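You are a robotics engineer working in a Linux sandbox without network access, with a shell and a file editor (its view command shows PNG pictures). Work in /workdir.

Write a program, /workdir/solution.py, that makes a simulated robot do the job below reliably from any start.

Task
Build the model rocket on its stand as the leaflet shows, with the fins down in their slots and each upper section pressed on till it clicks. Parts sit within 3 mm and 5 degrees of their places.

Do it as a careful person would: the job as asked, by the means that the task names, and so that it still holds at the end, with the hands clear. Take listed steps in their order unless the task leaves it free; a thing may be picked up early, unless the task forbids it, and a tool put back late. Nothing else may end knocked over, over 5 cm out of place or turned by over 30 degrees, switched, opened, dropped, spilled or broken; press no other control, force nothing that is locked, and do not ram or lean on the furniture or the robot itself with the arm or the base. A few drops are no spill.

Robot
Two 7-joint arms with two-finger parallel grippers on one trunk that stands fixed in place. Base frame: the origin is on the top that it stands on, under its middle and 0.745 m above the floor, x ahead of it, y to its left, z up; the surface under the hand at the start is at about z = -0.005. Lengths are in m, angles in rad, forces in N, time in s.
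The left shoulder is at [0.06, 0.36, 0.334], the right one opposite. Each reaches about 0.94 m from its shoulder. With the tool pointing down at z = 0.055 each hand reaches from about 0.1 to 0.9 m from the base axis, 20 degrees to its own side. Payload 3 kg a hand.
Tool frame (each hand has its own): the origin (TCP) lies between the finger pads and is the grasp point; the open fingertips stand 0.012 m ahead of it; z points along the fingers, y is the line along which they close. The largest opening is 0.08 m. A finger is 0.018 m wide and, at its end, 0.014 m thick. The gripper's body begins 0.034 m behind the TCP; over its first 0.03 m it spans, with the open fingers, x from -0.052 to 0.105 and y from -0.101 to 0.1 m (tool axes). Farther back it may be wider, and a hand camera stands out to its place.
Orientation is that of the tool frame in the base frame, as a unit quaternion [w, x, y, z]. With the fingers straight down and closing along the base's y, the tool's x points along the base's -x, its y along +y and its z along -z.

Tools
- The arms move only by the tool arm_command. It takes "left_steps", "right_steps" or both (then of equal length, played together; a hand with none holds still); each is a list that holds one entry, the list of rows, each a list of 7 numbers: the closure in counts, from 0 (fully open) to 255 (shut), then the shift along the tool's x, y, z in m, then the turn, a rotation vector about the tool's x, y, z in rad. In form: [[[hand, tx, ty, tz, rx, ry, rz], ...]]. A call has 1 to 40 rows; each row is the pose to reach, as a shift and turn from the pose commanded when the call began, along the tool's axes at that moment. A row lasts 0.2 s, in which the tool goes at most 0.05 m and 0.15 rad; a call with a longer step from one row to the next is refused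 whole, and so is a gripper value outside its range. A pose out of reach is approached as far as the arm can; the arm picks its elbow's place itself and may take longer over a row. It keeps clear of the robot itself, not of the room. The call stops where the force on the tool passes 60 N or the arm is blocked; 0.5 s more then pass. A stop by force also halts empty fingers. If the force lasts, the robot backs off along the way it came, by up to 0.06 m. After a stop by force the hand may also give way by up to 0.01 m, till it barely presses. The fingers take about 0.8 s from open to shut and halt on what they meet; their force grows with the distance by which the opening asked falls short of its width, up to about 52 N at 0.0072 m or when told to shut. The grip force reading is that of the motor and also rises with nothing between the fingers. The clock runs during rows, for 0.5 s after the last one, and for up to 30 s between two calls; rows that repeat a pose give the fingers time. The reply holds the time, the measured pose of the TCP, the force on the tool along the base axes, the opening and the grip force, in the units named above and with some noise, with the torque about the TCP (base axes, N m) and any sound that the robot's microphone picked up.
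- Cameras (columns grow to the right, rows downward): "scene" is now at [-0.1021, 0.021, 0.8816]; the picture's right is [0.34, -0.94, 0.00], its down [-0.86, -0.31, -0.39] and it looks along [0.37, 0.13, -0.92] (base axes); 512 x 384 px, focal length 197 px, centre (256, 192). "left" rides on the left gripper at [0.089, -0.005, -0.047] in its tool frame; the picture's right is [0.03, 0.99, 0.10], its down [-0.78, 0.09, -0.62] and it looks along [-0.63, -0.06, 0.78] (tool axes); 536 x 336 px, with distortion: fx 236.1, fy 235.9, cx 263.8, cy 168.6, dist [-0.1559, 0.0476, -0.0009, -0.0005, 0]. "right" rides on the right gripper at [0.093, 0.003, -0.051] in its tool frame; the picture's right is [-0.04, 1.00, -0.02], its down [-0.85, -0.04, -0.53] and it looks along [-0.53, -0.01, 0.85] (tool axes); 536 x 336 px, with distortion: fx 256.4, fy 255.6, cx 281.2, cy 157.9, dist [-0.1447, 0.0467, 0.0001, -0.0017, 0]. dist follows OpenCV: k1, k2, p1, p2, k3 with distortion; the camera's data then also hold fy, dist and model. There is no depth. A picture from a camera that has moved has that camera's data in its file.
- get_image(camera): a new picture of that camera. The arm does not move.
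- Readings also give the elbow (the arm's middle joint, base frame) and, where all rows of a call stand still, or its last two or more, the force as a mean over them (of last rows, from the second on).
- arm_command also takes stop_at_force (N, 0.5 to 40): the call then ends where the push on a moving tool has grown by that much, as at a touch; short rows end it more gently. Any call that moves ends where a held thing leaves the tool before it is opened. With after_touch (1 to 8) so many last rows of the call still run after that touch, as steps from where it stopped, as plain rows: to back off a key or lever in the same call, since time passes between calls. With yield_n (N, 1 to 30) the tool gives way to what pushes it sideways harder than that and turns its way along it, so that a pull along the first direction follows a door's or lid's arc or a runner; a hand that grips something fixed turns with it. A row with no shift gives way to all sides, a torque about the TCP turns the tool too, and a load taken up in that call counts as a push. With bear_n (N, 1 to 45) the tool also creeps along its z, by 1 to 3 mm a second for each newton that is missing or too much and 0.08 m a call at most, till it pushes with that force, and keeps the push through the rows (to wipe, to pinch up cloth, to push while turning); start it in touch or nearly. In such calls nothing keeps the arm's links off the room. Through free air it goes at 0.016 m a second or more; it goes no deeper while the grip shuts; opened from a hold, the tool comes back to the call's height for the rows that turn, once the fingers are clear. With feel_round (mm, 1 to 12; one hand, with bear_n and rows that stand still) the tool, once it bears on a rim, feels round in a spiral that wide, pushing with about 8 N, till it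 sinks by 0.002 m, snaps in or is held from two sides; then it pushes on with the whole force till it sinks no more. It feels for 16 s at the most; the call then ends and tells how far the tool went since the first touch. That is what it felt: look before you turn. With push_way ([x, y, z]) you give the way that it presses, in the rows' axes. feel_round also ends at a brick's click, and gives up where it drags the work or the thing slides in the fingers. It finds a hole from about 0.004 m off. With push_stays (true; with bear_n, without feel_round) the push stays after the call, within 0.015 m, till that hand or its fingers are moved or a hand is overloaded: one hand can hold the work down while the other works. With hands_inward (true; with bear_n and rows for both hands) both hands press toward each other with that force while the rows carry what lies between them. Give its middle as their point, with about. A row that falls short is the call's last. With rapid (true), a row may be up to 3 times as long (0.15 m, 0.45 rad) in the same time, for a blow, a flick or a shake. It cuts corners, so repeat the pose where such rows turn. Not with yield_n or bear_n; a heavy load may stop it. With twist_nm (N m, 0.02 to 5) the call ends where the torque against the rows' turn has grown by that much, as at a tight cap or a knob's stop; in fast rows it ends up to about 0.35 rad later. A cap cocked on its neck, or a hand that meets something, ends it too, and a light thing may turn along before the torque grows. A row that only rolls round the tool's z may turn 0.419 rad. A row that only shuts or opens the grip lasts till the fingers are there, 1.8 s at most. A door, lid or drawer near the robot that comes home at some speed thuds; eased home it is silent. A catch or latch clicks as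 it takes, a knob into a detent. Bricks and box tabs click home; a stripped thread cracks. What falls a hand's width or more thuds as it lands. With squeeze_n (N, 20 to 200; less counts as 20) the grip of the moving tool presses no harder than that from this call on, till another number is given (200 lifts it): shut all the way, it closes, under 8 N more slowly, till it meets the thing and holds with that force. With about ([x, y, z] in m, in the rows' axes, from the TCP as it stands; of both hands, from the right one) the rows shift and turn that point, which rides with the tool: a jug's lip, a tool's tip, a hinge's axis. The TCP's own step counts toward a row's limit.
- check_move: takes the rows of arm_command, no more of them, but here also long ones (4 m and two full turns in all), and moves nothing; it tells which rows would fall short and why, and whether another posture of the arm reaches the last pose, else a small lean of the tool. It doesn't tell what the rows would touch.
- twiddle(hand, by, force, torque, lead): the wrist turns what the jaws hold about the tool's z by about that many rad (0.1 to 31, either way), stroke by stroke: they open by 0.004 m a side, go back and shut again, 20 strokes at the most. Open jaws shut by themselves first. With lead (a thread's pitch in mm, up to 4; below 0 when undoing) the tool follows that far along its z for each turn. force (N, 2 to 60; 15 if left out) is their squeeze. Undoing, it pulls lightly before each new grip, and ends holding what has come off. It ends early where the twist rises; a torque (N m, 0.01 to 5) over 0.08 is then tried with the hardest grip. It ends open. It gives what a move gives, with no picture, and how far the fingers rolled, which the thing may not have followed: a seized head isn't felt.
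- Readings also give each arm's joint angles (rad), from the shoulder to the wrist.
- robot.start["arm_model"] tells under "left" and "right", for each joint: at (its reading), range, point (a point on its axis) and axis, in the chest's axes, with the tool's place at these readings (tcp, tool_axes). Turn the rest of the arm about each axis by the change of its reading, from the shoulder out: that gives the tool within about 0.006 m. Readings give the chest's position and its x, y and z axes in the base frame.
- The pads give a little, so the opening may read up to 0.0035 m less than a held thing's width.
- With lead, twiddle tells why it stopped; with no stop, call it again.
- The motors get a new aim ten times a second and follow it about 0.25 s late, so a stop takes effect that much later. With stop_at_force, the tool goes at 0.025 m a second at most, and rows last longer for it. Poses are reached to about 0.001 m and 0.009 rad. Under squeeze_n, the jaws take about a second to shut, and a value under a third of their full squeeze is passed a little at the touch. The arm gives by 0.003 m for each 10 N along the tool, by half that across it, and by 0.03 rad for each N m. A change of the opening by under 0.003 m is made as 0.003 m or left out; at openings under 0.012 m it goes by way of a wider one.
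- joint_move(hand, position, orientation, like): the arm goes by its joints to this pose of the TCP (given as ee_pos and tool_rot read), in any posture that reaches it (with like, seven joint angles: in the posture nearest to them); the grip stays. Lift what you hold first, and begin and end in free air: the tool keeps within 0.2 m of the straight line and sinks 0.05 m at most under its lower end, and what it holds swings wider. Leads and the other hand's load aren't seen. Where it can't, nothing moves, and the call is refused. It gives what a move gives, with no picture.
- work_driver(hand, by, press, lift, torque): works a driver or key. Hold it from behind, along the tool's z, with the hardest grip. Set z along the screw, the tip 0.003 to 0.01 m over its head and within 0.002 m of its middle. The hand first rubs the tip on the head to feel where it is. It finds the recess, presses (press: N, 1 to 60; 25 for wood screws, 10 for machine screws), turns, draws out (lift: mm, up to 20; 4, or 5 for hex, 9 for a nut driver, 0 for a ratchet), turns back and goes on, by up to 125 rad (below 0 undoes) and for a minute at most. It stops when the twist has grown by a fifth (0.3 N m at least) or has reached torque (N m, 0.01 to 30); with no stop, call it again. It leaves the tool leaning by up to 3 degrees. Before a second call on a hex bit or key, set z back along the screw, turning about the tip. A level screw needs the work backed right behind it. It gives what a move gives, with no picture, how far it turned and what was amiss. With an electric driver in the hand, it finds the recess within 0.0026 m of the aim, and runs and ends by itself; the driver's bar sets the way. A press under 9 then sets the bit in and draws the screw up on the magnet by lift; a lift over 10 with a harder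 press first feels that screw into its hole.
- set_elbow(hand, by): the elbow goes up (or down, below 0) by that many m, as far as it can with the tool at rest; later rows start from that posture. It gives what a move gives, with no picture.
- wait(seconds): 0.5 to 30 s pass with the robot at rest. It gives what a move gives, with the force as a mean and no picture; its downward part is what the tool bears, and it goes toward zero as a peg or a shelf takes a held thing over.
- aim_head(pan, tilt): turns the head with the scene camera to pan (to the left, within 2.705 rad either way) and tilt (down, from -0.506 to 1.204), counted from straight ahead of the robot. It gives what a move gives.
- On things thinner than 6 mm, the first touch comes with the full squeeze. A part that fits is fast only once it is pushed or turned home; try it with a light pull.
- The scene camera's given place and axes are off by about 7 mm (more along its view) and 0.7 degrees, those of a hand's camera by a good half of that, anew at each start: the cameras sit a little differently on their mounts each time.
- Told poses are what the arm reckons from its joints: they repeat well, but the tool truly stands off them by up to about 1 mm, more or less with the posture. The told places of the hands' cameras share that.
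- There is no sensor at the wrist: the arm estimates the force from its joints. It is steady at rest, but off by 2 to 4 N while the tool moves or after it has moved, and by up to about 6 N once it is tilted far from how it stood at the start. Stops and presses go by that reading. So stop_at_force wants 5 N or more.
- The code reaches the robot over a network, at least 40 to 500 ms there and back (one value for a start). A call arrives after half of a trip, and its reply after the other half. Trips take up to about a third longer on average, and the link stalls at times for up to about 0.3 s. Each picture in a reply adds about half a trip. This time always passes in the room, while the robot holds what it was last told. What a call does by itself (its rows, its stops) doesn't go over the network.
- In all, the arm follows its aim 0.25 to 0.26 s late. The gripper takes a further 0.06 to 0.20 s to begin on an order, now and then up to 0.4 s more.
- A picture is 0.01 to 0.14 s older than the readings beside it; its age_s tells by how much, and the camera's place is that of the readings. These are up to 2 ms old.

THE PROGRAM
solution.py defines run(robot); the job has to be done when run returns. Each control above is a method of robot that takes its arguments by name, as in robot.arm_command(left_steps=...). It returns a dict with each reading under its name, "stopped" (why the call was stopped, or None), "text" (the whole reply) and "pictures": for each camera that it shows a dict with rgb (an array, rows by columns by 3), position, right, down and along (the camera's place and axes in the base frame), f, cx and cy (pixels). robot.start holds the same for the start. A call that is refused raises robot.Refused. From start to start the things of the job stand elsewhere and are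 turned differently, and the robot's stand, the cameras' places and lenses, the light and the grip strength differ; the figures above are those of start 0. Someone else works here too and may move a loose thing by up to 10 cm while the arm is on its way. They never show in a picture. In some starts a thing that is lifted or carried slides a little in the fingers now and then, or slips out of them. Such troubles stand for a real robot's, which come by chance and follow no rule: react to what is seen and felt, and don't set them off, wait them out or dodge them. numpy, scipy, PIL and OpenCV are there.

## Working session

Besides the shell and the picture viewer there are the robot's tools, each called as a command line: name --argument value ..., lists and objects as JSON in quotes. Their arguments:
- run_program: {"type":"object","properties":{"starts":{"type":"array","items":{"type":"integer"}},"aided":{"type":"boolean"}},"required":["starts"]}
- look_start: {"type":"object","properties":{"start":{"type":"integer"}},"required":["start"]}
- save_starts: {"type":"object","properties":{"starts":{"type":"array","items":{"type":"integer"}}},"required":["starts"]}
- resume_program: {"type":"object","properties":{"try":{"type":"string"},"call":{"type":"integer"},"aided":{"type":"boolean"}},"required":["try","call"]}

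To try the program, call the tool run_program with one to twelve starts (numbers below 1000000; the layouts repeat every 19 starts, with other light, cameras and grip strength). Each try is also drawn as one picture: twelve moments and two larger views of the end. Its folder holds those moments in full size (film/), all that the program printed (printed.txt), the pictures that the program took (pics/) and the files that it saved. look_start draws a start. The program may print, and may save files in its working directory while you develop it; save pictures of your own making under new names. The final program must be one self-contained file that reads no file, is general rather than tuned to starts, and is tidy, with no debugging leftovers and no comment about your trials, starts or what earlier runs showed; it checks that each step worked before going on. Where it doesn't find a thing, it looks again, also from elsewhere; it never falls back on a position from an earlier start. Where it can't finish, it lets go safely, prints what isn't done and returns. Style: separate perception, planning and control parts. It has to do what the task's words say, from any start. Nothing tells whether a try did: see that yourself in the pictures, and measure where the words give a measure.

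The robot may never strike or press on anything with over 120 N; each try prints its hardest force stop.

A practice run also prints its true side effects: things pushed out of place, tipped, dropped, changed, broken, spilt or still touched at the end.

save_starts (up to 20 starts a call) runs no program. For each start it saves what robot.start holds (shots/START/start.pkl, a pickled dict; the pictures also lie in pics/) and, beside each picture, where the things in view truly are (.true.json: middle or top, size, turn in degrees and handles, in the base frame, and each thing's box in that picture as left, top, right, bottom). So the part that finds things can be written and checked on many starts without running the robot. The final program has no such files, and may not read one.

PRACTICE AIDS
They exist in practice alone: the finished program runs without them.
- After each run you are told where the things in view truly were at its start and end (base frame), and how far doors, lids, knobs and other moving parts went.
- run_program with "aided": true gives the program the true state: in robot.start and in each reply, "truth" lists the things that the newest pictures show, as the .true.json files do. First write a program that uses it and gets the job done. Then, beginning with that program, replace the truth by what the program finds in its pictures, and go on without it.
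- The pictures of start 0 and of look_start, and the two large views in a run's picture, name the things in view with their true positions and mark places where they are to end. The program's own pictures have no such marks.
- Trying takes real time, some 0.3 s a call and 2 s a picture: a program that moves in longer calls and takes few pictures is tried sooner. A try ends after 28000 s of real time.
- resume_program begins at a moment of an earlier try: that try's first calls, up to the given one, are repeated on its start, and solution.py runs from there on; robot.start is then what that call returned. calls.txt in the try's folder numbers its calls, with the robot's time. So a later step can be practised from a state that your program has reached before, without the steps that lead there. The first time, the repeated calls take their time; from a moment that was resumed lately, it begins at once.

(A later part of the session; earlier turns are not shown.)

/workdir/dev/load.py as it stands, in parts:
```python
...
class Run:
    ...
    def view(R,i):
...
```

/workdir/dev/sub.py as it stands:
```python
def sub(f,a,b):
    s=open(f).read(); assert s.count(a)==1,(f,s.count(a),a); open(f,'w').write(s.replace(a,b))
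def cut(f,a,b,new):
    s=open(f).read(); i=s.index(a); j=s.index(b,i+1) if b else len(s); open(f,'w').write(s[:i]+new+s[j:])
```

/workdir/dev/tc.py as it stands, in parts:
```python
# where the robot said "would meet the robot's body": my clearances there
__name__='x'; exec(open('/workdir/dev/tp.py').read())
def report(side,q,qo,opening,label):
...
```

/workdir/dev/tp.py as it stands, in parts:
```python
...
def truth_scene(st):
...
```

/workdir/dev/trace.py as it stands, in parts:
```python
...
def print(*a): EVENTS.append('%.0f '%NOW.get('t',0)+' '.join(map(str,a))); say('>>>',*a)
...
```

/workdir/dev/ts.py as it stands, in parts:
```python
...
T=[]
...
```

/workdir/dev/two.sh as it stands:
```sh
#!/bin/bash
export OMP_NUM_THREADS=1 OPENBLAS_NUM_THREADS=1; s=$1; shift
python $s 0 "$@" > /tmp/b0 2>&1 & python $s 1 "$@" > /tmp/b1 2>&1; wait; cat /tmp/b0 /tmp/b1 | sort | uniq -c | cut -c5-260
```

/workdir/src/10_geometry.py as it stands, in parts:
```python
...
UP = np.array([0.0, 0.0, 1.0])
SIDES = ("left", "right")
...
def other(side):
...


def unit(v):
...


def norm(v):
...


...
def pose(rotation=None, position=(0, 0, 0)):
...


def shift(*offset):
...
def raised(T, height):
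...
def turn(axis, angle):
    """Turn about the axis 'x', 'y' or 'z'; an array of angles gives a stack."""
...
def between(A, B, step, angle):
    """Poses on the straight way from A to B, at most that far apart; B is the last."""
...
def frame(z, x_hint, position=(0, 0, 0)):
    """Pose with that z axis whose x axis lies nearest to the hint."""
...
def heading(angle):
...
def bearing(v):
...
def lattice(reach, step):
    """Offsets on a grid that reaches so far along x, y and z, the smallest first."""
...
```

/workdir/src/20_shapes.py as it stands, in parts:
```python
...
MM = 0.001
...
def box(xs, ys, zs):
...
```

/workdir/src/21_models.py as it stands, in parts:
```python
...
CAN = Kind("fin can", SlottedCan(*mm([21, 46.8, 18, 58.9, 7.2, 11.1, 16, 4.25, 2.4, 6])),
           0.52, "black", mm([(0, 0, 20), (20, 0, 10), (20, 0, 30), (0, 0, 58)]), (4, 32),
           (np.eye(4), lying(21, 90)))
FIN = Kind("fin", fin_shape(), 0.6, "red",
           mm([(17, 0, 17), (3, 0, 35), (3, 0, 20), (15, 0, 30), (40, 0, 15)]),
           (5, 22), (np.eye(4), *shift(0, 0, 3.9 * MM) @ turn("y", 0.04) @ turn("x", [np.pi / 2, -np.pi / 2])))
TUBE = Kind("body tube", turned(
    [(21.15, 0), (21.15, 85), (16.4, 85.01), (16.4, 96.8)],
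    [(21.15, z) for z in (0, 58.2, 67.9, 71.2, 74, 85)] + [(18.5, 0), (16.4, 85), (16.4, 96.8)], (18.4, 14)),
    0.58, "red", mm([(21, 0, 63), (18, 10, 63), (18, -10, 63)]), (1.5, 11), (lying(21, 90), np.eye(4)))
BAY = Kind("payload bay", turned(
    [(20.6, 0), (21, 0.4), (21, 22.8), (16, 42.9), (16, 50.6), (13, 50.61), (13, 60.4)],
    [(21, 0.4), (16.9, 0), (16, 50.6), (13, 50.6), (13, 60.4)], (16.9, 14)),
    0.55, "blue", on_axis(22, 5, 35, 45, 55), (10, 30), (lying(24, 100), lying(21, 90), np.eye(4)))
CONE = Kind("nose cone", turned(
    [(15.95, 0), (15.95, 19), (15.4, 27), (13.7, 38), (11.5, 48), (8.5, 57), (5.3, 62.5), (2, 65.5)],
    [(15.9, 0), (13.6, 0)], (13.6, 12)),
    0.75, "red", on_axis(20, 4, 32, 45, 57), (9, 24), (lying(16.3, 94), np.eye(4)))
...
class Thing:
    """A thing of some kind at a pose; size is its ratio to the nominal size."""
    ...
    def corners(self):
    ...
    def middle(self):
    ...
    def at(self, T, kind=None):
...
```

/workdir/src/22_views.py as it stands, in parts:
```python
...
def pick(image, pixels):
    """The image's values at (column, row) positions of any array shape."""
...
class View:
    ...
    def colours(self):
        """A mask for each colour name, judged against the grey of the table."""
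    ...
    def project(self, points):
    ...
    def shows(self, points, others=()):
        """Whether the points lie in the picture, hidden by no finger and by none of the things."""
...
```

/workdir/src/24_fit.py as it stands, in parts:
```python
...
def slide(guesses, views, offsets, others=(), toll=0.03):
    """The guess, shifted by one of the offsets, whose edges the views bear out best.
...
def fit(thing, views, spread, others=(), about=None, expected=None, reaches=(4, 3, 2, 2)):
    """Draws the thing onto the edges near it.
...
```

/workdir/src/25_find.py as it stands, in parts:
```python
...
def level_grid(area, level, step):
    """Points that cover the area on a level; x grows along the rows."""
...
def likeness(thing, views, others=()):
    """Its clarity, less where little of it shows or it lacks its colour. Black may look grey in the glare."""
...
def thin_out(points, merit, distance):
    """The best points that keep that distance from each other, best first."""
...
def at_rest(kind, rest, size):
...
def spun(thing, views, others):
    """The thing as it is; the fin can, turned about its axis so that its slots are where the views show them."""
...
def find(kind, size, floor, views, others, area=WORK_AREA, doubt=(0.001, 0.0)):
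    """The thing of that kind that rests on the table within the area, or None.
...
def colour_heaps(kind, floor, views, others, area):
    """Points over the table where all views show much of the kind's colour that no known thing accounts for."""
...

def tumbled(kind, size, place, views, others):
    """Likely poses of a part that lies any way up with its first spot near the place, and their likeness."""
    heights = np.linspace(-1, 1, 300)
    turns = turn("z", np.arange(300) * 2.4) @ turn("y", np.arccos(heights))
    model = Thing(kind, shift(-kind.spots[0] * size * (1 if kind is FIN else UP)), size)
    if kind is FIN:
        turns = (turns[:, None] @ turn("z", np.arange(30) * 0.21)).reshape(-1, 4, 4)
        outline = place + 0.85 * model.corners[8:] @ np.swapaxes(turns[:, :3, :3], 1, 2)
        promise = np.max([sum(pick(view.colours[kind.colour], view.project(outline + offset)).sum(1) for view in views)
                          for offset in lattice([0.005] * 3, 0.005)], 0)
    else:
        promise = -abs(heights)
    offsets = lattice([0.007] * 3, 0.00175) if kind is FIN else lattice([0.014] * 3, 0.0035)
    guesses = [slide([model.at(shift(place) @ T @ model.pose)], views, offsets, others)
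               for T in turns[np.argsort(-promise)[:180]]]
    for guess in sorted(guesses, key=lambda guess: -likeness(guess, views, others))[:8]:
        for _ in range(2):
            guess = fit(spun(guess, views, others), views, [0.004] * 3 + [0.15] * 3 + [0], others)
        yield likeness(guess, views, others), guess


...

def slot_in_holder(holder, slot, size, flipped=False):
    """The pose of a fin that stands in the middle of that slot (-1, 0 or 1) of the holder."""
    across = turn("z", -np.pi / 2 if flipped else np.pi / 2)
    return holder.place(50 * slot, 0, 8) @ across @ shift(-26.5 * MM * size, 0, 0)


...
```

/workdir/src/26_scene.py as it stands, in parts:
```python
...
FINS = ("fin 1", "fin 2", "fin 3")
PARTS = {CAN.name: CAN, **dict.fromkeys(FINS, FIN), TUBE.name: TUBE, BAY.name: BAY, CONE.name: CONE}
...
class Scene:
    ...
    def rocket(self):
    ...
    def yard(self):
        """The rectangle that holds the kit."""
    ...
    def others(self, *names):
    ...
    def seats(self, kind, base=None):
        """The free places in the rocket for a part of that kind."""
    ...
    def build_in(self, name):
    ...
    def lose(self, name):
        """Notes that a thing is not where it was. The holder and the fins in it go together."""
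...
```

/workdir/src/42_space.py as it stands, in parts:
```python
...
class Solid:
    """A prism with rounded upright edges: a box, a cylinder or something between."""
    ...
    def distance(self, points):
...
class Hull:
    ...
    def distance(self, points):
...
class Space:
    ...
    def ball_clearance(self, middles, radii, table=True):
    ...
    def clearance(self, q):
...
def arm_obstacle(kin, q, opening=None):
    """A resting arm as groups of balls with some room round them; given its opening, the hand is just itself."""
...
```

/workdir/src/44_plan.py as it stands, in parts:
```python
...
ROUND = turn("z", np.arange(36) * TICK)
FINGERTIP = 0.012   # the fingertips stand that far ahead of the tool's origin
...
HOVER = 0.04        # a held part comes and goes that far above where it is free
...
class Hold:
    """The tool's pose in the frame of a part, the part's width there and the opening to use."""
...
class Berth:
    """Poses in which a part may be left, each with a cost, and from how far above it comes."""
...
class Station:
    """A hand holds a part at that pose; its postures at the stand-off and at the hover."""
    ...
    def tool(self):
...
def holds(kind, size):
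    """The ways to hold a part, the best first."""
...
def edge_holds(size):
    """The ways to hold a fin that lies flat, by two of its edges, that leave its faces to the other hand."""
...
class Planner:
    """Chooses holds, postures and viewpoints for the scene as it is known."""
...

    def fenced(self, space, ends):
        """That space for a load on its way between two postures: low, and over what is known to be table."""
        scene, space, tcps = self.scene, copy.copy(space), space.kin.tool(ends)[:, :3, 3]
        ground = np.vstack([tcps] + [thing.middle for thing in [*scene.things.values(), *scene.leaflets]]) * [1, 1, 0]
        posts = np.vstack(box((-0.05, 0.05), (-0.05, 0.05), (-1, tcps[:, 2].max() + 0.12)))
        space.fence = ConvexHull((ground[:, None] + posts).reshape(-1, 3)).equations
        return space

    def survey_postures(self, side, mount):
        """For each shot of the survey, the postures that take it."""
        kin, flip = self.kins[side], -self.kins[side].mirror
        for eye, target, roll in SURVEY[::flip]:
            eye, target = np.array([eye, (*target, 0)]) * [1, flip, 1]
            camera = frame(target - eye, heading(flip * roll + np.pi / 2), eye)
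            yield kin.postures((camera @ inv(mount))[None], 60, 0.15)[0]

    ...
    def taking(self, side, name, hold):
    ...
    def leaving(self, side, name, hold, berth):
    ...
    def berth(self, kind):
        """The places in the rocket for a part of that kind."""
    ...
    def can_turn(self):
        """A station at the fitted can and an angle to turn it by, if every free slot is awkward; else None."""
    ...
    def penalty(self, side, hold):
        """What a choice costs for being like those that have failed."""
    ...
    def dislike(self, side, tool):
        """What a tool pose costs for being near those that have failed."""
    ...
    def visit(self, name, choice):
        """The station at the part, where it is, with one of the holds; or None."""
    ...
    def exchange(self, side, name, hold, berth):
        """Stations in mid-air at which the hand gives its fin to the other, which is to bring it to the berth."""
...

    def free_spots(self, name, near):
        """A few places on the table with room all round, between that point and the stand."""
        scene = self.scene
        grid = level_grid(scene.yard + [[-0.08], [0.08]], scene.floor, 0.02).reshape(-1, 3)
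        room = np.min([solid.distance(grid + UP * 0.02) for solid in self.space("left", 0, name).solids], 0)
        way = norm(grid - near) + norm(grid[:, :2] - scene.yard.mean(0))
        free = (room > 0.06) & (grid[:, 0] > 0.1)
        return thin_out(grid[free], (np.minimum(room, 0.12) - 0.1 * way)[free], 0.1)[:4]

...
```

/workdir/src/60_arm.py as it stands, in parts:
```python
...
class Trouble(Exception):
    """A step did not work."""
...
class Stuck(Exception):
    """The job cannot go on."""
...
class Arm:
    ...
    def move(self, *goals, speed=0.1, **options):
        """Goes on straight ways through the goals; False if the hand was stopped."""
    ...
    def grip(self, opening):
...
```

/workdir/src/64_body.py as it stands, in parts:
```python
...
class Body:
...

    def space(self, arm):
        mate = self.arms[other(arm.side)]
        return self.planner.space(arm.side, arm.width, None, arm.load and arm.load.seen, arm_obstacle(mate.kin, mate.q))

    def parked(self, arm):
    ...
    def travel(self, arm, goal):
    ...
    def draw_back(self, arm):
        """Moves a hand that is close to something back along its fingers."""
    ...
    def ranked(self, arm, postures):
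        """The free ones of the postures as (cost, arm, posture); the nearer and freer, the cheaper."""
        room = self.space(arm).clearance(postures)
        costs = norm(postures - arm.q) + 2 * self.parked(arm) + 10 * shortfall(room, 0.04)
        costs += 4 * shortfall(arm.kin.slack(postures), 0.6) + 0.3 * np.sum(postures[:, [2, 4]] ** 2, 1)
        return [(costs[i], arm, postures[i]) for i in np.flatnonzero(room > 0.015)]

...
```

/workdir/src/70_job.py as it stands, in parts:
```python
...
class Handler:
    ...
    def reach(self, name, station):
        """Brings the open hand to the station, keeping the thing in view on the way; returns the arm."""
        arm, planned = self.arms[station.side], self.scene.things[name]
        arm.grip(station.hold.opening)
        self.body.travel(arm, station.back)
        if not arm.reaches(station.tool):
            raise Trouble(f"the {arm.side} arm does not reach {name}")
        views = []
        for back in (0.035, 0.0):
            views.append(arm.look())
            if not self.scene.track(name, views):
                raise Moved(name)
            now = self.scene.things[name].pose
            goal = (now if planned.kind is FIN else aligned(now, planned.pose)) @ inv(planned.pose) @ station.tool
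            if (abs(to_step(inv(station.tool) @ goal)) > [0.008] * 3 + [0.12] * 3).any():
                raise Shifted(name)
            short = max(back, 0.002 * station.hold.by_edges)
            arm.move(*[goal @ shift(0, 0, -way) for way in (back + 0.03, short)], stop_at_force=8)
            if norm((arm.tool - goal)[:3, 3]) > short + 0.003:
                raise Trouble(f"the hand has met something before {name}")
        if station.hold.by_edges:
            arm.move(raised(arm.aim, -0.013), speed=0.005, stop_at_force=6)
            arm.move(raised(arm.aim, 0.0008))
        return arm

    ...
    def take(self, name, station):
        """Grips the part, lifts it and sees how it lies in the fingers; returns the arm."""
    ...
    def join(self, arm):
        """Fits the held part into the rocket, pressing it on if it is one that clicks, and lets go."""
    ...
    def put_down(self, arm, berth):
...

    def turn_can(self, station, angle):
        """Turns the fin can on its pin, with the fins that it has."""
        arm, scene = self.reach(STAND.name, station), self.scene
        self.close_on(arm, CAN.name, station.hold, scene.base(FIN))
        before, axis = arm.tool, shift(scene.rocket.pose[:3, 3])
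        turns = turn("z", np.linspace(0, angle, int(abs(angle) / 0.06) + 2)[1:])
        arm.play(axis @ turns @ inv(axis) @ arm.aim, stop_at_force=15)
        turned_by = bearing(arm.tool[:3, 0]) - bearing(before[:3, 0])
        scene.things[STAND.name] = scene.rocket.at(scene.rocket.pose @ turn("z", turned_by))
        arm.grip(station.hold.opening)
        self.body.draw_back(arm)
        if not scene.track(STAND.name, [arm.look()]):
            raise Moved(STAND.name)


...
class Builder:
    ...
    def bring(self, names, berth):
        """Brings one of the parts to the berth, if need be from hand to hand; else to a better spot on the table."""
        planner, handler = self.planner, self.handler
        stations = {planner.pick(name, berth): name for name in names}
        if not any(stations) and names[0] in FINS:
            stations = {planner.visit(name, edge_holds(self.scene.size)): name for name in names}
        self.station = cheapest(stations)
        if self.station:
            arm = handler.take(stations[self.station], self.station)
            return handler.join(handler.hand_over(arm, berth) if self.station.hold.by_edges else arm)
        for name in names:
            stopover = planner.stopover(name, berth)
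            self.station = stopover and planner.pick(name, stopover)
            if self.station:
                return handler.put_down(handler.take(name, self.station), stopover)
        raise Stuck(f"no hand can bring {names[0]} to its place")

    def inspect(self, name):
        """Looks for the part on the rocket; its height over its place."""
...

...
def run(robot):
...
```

View /workdir/v/a.png

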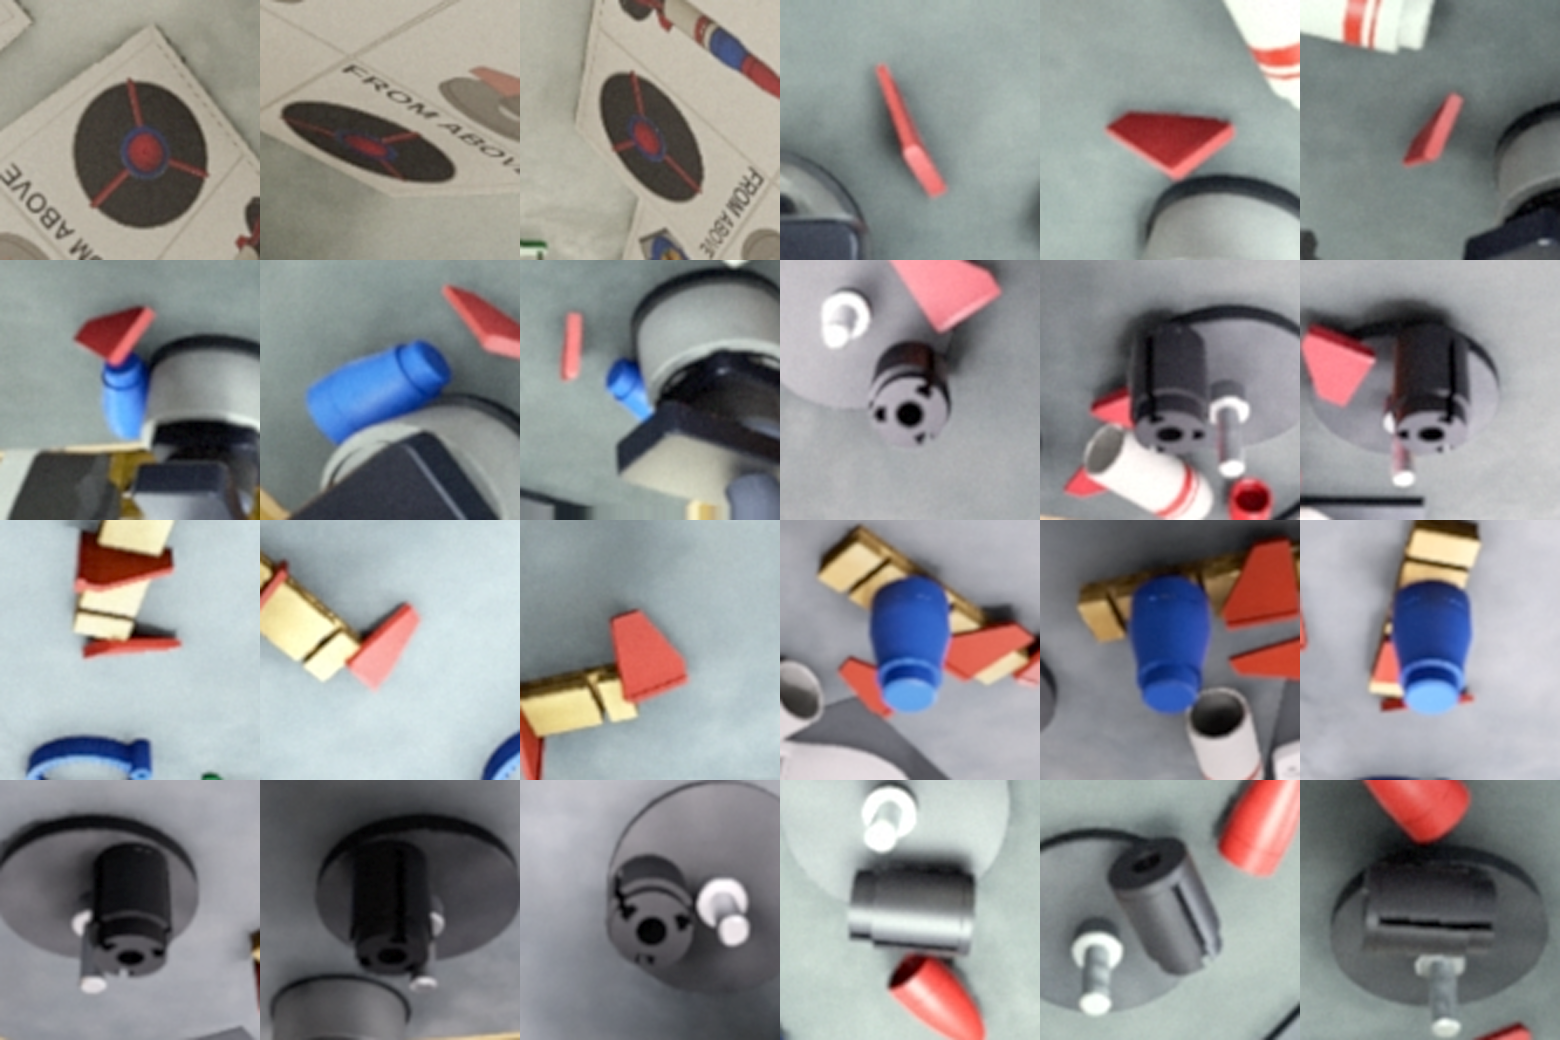

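```bash
cd /workdir && export OMP_NUM_THREADS=1 OPENBLAS_NUM_THREADS=1 && cat > /tmp/e.py <<'EOF'
exec(open('/workdir/dev/sub.py').read())
f='/workdir/src/25_find.py'
cut(f,"def tumbled","def slot_in_holder",'''def heart(kind):
    """The middle of the kind's coloured patch, in its own frame."""
    return kind.spots[0] * (1 if kind is FIN else UP)


def tumbled(kind, size, place, views, others):
    """Likely poses of a part that lies any way up with its heart near the place."""
    heights = np.linspace(-1, 1, 300)
    turns = turn("z", np.arange(300) * 2.4) @ turn("y", np.arccos(heights))
    model = Thing(kind, shift(-heart(kind) * size), size)
    if kind is FIN:
        turns = (turns[:, None] @ turn("z", np.arange(30) * 0.21)).reshape(-1, 4, 4)
        outline = place + 0.85 * model.corners[8:] @ np.swapaxes(turns[:, :3, :3], 1, 2)
        promise = np.max([sum(pick(view.colours[kind.colour], view.project(outline + offset)).sum(1) for view in views)
                          for offset in lattice([0.005] * 3, 0.005)], 0)
    else:
        promise = -np.minimum(abs(heights), 20 * (1 - abs(heights)))
    offsets = lattice([0.014] * 3, 0.0035) * (0.5 if kind is FIN else 1)
    guesses = [slide([model.at(shift(place) @ T @ model.pose)], views, offsets, others)
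               for T in turns[np.argsort(-promise)[:180]]]
    for guess in sorted(guesses, key=lambda guess: -likeness(guess, views, others))[:8]:
        for _ in range(2):
            guess = fit(spun(guess, views, others), views, [0.004] * 3 + [0.15] * 3 + [0], others)
        yield guess


def find_fallen(kind, size, floor, views, others, area):
    """A part within the area, where it may also lie on another thing or lean against it; or None."""
    def merit(part):
        free = np.any([view.shows(part.corners + UP * 0.004, others) for view in views], 0).mean() > 0.8
        return free * (part.corners[:, 2].min() > floor - 0.004) * likeness(part, views, others)

    best = find(kind, size, floor, views, others, area)
    best_merit = max(0.78, merit(best) + 0.06 if best else 0)
    heaps = colour_heaps(kind, floor, views, others, area)[:5]
    for rank, place in enumerate(sorted(heaps, key=lambda heap: not best or norm(heap - best.middle) > best.reach)):
        if rank == 0 or best_merit < 0.95:
            for part in tumbled(kind, size, place, views, others):
                if merit(part) > best_merit:
                    best, best_merit = part, merit(part)
    return best if best_merit > 0.78 else None


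''')
sub(f,'''def heart(kind):
    """The middle of the kind's coloured patch, in its own frame."""
    return kind.spots[0] * (1 if kind is FIN else UP)


''','')
sub(f,"with its heart near the place","with the middle of its coloured patch near the place")
sub(f,"shift(-heart(kind) * size)","shift(-kind.spots[0] * size * (1 if kind is FIN else UP))")
EOF
python /tmp/e.py; python dev/ts.py 019_start22:12 019_start22:14 020_start24:12 020_start24:58 020_start27:12 | cut -c1-200 & python dev/ts.py 020_start24:68 020_start27:33 020_start27:7 020_start24:42 | cut -c1-200; wait
```

```text
019_start22:12 36.4s missing ['fin can']
019_start22:14 37.0s missing ['fin can']
020_start24:12 7.0s missing []
fin 1 [0.077 0.061 0.001] [ 0.219 -0.491 -0.843] 1.42 [{'name': 'rocket fin', 'centre': [0.077, 0.061, 0.0], 'size': [0.05, 0.008, 0.039], 'yaw': 114.0, 'tilt': 148, 'foot_top_z': [-0.03, 0.03]}]
020_start24:58 25.2s missing []
payload bay [0.004 0.066 0.014] [-0.938  0.331  0.099] 0.80 [{'name': 'payload bay', 'centre': [0.008, 0.065, 0.008], 'size': [0.041, 0.041, 0.06], 'yaw': 119.0, 'tilt': 100, 'foot_top_z': [-0.022, 0.
020_start27:12 7.3s missing []
fin 1 [ 0.291 -0.277  0.007] [ 0.007 -0.888 -0.459] 1.29 [{'name': 'rocket fin', 'centre': [0.291, -0.277, 0.007], 'size': [0.05, 0.008, 0.04], 'yaw': 10.0, 'tilt': 118, 'foot_top_z': [-0.014, 0.027]}
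020_start24:68 61.8s missing []
fin can [ 0.162 -0.074  0.035] [0.002 0.011 1.   ] 0.82 [{'name': 'fin can', 'centre': [0.161, -0.074, 0.035], 'size': [0.041, 0.041, 0.058], 'yaw': -31.0, 'tilt': 0, 'foot_top_z': [0.006, 0.064]}]
020_start27:33 9.8s missing []
payload bay [ 0.242 -0.185  0.045] [-0.002  0.009  1.   ] 1.32 [{'name': 'payload bay', 'centre': [0.242, -0.185, 0.047], 'size': [0.042, 0.042, 0.061], 'yaw': 30.0, 'tilt': 0, 'foot_top_z': [0.016, 0
020_start27:7 68.4s missing []
fin can [ 0.185 -0.034  0.044] [-0.011 -0.002  1.   ] 0.89 [{'name': 'fin can', 'centre': [0.184, -0.034, 0.045], 'size': [0.042, 0.042, 0.059], 'yaw': -102.0, 'tilt': 0, 'foot_top_z': [0.015, 0.074]}
020_start24:42 67.7s missing []
fin can [ 0.191 -0.137  0.026] [-0.579 -0.815  0.03 ] 0.82 [{'name': 'fin can', 'centre': [0.191, -0.136, 0.026], 'size': [0.041, 0.041, 0.058], 'yaw': -36.0, 'tilt': 90, 'foot_top_z': [-0.002, 0.055]
```

```bash
cd /workdir && export OMP_NUM_THREADS=1 OPENBLAS_NUM_THREADS=1 && cat > /tmp/e.py <<'EOF'
exec(open('/workdir/dev/sub.py').read())
f='/workdir/src/44_plan.py'
cut(f,"    def fenced","    def survey_postures",'''    def over_table(self, points, margin, top):
        """The planes round the room up to that height over what is known to be table, and over the points."""
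        scene = self.scene
        ground = np.vstack([points] + [thing.middle for thing in scene.others() + list(scene.lost.values())]) * [1, 1, 0]
        posts = np.vstack(box((-margin, margin), (-margin, margin), (-1, top)))
        return ConvexHull((np.maximum(ground, [0.07, -9, 0])[:, None] + posts).reshape(-1, 3)).equations

    def fenced(self, space, ends):
        """That space for a load on its way between two postures: low, and over the table."""
        space, tcps = copy.copy(space), space.kin.tool(ends)[:, :3, 3]
        space.fence = self.over_table(tcps, 0.05, tcps[:, 2].max() + 0.12)
        return space

''')
cut(f,"    def free_spots",None,'''    def openness(self, name, points):
        """How good places for the part the points are: with room all round and near the middle of the yard."""
        scene, points = self.scene, points * [1, 1, 0] + UP * (self.scene.floor + 0.02)
        solids = self.space("left", 0, name).solids
        low, high = (np.min([solid.distance(points + UP * up) for solid in solids], 0) for up in (0, 0.08))
        beyond = (np.c_[points, np.ones(len(points))] @ self.over_table(points[:0], 0.03, 1).T).max(1).clip(0)
        return np.minimum(low, 0.08) + np.minimum(high, 0.13) - 0.15 * norm(points[:, :2] - scene.yard.mean(0)) - 3 * beyond

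    def resting_poses(self, name, rests, near):
        """Poses of a part just over a few free places of the table; those in one row are the same to a hand."""
        scene, kind = self.scene, PARTS[name]
        grid = level_grid(scene.yard + [[-0.08], [0.08]], scene.floor + 0.003, 0.02).reshape(-1, 3)
        grid = grid[self.space("left", 0, name).ball_clearance(grid[:, None] + UP * 0.02, np.array([0.06]), False) > 0]
        spots = thin_out(grid, self.openness(name, grid) - 0.1 * norm(grid - near), 0.1)[:4]
        resting = [shift(spot) @ yaw @ shift(-part.middle * [1, 1, 0]) @ part.pose
                   for part in (at_rest(kind, rest, scene.size) for rest in rests) for spot in spots for yaw in ROUND[::3]]
        return np.reshape(resting, (-1, 1, 4, 4)) @ (ROUND[:1] if kind is FIN else ROUND[::18])

    def stopover(self, name, rest, berth):
        """A berth on the table where the part can be left in that rest, and brought on to the given one; or None."""
        part = self.scene.things[name]
        poses = self.resting_poses(name, [rest], part.middle)
        costs, limit = np.full((2, len(poses)), np.inf), np.inf
        for hold, side in itertools.product(holds(part.kind, part.size), SIDES):
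            if hold.cost > limit or not len(poses):
                break
            ends = np.array([self.taking(side, name, hold)[0].min() + self.penalty(side, hold),
                             self.leaving(side, name, hold, berth)[0].min()]) + hold.cost
            if (ends < np.median(costs, 1)).any():
                there = self.leaving(side, name, hold, Berth(poses.reshape(-1, 4, 4)))[0]
                costs = np.minimum(costs, ends[:, None] + there.reshape(len(poses), -1).min(1))
                if np.isfinite(costs.sum(0).min()):
                    limit = min(limit, hold.cost + 0.7)
        return Berth(poses[costs.sum(0).argmin()]) if np.isfinite(limit) else None

    def ways_out(self, name):
        """Short level ways along which the part can move without pushing anything else, the best first."""
        part, space = self.scene.things[name], self.space("left", 0, name)
        ways = np.vstack([length * ROUND[::2, :3, 0] for length in (0.04, 0.09)])
        swept = part.corners + (np.linspace(0, 1, 10)[:, None, None] * ways)[:, :, None]
        gaps = space.ball_clearance(swept, np.zeros(len(part.corners)), False)
        ways = ways[gaps.min(0) > np.minimum(gaps[0], 0) - 0.003]
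        return ways[np.argsort(-self.openness(name, part.middle + ways))]

    def nudge(self, name):
        """A station from which shut fingers can move a fallen part toward the open, and their way; or None.

        A fin that lies is dragged under the fingertips. Anything else is pushed from behind."""
        part, hold = self.scene.things[name], Hold(shift(0, 0, -FINGERTIP), 0.0, 0.0)
        leans = (ROUND[::3, None] @ turn("y", np.pi + np.array([0, 0.4, -0.4, 0.8, -0.8]))).reshape(-1, 4, 4)
        for way in self.ways_out(name):
            if part.kind is FIN and abs(part.pose[2, 1]) > 0.7:
                tips = part.place(20, 0, 16)[:3, 3] + UP * 0.007
            else:
                behind = ((part.middle - part.corners) @ unit(way)).max() + 0.025
                tips = part.middle - unit(way) * behind - UP * 0.004
            stations = []
            for side in SIDES:
                costs, postures = self.stations(side, None, hold, shift(tips) @ leans, HOVER)
                costs += [self.dislike(side, shift(tips) @ T @ hold.pose) + 5 * (1 + T[2, 2]) for T in leans]
                stations += [Station(side, hold, shift(tips) @ leans[i], *postures[i], costs[i])
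                             for i in np.flatnonzero(np.isfinite(costs))]
            for station in sorted(stations, key=lambda station: station.cost)[:20]:
                tools = [station.tool] + between(station.tool, shift(way) @ station.tool, 0.01, 1)
                if len(self.space(station.side, 0, name).run(station.back, tools, MM, 0.1)) == len(tools):
                    return station, way
        return None


''')
f='/workdir/src/70_job.py'
sub(f,'''    def turn_can(''','''    def nudge(self, station, way):
        """Moves a part along with shut fingers, which come down on it or behind it."""
        arm = self.arms[station.side]
        arm.grip(0.0)
        self.body.travel(arm, station.back)
        if arm.move(station.tool, stop_at_force=6):
            arm.move(raised(arm.aim, -0.008), speed=0.005, stop_at_force=5)
        if norm((arm.tool - station.tool)[:3, 3]) > 0.012:
            raise Trouble("the hand has met something")
        arm.move(shift(way) @ arm.aim, speed=0.015, stop_at_force=20)
        self.body.draw_back(arm)

    def turn_can(''')
cut(f,"        for name in names:\n            stopover","    def inspect",'''        for name, rest in itertools.product(names, PARTS[names[0]].rests[:2]):
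            stopover = planner.stopover(name, rest, berth)
            self.station = stopover and planner.pick(name, stopover)
            if self.station:
                return handler.put_down(handler.take(name, self.station), stopover)
        for name in names:
            self.station, way = planner.nudge(name) or (None, None)
            if self.station:
                handler.nudge(self.station, way)
                return self.scene.lose(name)
        raise Stuck(f"no hand can bring {names[0]} to its place")

''')
sub(f,'''            arm.move(raised(arm.aim, -0.013), speed=0.005, stop_at_force=6)
            arm.move(raised(arm.aim, 0.0008))
''','''            in_the_air = arm.move(raised(arm.aim, -0.013), speed=0.005, stop_at_force=6)
            arm.move(raised(arm.aim, 0.006 if in_the_air else 0.0008))
''')
f='/workdir/src/64_body.py'
sub(f,'''    def space(self, arm):
        mate = self.arms[other(arm.side)]
        return self.planner.space(arm.side, arm.width, None, arm.load and arm.load.seen, arm_obstacle(mate.kin, mate.q))
''','''    def space(self, arm, opening=None):
        mate, load = self.arms[other(arm.side)], arm.load and arm.load.seen
        return self.planner.space(arm.side, opening or arm.width, None, load, arm_obstacle(mate.kin, mate.q))
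''')
sub(f,'''        room = self.space(arm).clearance(postures)
''','''        room = self.space(arm, not arm.load and arm.FULL_OPENING).clearance(postures)
''')
EOF
python /tmp/e.py; cat > dev/tm.py <<'EOF'
# Monte Carlo: can a fallen part be brought to its place?
__name__='x'; exec(open('/workdir/dev/tp.py').read())
def built_to(S,kind):
    for n,k in PARTS.items():
        if k is kind and (k is not FIN or rng.random()<.4 or n==FINS[2]): return n
        if k is CAN: P=Planner(S,KINS); b=P.berth(k); T=b.poses[b.costs.argmin()]
        else: T=S.seats(k)[0]
        S.things[n]=S.things[n].at(T); S.build_in(n)
def fall(S,n):
    P=Planner(S,KINS); k=PARTS[n]; a,b=S.things[n].middle,S.rocket.middle; sp=P.space('left',0,n)
    sp.solids=[s for s in sp.solids if s not in P.trunk]+[Solid(shift(0,0,0),(0,0,.05),.052)]+[Solid(shift(.03,y,0),(.13,.097,.05)) for y in(.36,-.36)]; sp.other_arm=[]
    while True:
        p=a+(b-a)*rng.random(); d=heading(rng.uniform(0,7)); L=rng.exponential(.05 if k is FIN else .1); m=at_rest(k,k.rests[rng.integers(1,3) if k is FIN else 1 if k is CAN else 0],S.size)
        yaw=rng.uniform(0,7) if k is not TUBE and k is not CAN else bearing(d)+rng.choice([-1,1])*1.57+rng.normal()*.3; last=None
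        for s in np.arange(0,L+.08,.005):
            t=m.at(shift((p+d*s)*[1,1,0]+UP*S.floor)@turn('z',yaw)@shift(-m.middle*[1,1,0])@m.pose)
            free=sp.ball_clearance(np.vstack([t.corners,t.middle,(t.corners+t.middle)/2])[None],np.zeros(1),False)[0]>0
            if last and (not free or s>L): break
            if free: last=t
        if last and last.middle[0]>-.02: return last
for st in range(int(sys.argv[1]),19,2):
  for rep in range(int(sys.argv[2]),int(sys.argv[3])):
    rng=np.random.default_rng(st*100+rep); kind=[FIN,CAN,TUBE,FIN,BAY,CONE,FIN][(st+rep)%7]; S=truth_scene(st); n=built_to(S,kind); S.things[n]=fall(S,n); P=Planner(S,KINS); out=[]; t0=time.time(); p0=S.things[n].middle
    for step in range(6):
        s=kind is FIN and P.can_turn()
        if s: S.things['stand']=S.rocket.at(S.rocket.pose@turn('z',s[1])); continue
        b=P.berth(kind); part=S.things[n]
        if P.pick(n,b): out.append('pick'); break
        s=kind is FIN and P.visit(n,edge_holds(S.size))
        if s:
            x=P.exchange(s.side,n,s.hold,b); out.append('edge' if x and P.place(x[1].side,n,x[1].hold,b) else 'edge+relay' if x else 'NOEXCHANGE'); break
        r=next(filter(None,(P.stopover(n,rest,b) for rest in kind.rests[:2])),None)
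        if r: out.append('relay'); S.things[n]=part.at(r.poses[0]); continue
        x=P.nudge(n)
        if not x: out.append('STUCK'); break
        out.append('nudge%s'%x[1][:2].round(2)); S.things[n]=part.at(shift(x[1]*(1 if kind is FIN else 1-.012/norm(x[1])))@part.pose)
    print('%2d %d'%(st,rep),n,p0[:2].round(2),' '.join(out),'%.0fs'%(time.time()-t0),flush=True)
EOF
timeout 570 dev/two.sh dev/tm.py 0 4 | grep -v "\] pick \|\] edge "; cat /tmp/b0 /tmp/b1 | wc -l
```

```text
  1  1 0 fin can [0.2  0.48] nudge[-0.04  0.01] nudge[ 0.02 -0.03] nudge[-0.02  0.03] nudge[ 0.02 -0.03] nudge[-0.02  0.03] nudge[ 0.02 -0.03] 63s
  1  1 2 fin 1 [0.36 0.46] edge+relay 2s
  1  4 2 fin 1 [ 0.23 -0.11] STUCK 6s
  1  4 3 fin 1 [ 0.25 -0.07] STUCK 4s
  1  5 1 fin 3 [ 0.32 -0.18] nudge[-0.07 -0.06] edge+relay 5s
  1  5 2 fin 1 [ 0.3  -0.13] edge+relay 1s
  1  8 2 fin 3 [ 0.3  -0.27] nudge[0.08 0.03] edge+relay 3s
  1  9 0 body tube [0.44 0.11] nudge[-0.02  0.03] nudge[ 0.02 -0.03] nudge[-0.02  0.03] nudge[ 0.02 -0.03] nudge[-0.02  0.03] nudge[ 0.02 -0.03] 130s
  1 10 0 fin 3 [ 0.27 -0.15] edge+relay 2s
  1 11 1 nose cone [0.47 0.03] STUCK 22s
  1 11 2 fin 2 [ 0.07 -0.1 ] STUCK 7s
  1 11 3 fin 1 [ 0.39 -0.19] edge+relay 1s
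  1 12 3 fin can [0.12 0.01] relay pick 13s
  1 13 0 fin 2 [ 0.23 -0.16] nudge[-0.02  0.09] edge+relay 6s
  1 15 0 fin can [0.46 0.2 ] relay pick 10s
  1 15 2 fin 3 [ 0.29 -0.27] edge+relay 2s
  1 15 3 payload bay [ 0.11 -0.22] STUCK 19s
76
```

```bash
cd /workdir && ls && wc -l src/*.py dev/*.py && ls runs | tail -30
```

```text
dev
old
pics
runs
shots
solution.py
src
start0
v
    15 src/00_head.py
   118 src/10_geometry.py
   160 src/20_shapes.py
   196 src/21_models.py
   172 src/22_views.py
    65 src/23_calib.py
   124 src/24_fit.py
   293 src/25_find.py
   169 src/26_scene.py
    96 src/40_kin.py
   280 src/42_space.py
   421 src/44_plan.py
   167 src/60_arm.py
   178 src/64_body.py
   410 src/70_job.py
   141 dev/cal.py
    83 dev/collect.py
    12 dev/drop.py
    48 dev/e1.py
    72 dev/ex.py
    16 dev/fz.py
   423 dev/k.py
    43 dev/lib0.py
    56 dev/load.py
    11 dev/mont.py
     7 dev/r0.py
    26 dev/r1.py
    24 dev/scatter.py
    18 dev/selfm.py
     9 dev/show.py
     4 dev/sub.py
    10 dev/t1.py
    19 dev/t2.py
     9 dev/t3.py
    14 dev/t4.py
    18 dev/t5.py
     9 dev/t6.py
    16 dev/t7.py
     6 dev/t8.py
    10 dev/t9.py
    29 dev/tb.py
    24 dev/tc.py
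    19 dev/tf.py
    36 dev/th.py
    15 dev/tk.py
    37 dev/tm.py
    46 dev/tp.py
    13 dev/tq.py
    16 dev/tr.py
   128 dev/trace.py
    10 dev/ts.py
     6 dev/tt.py
    11 dev/tv.py
    15 dev/ty.py
    11 dev/x0.py
    11 dev/z.py
    14 dev/zoom.py
  4409 total
009_start5
009_start8
010_start0
011_start0
011_start4
012_start0
013_start0
014_start0
016_start0
016_start3
017_start1
017_start2
017_start4
017_start5
017_start6
017_start7
017_start8
017_start9
018_start1
018_start11
018_start13
018_start6
019_start21
019_start22
019_start23
019_start24
020_start24
020_start25
020_start26
020_start27
```

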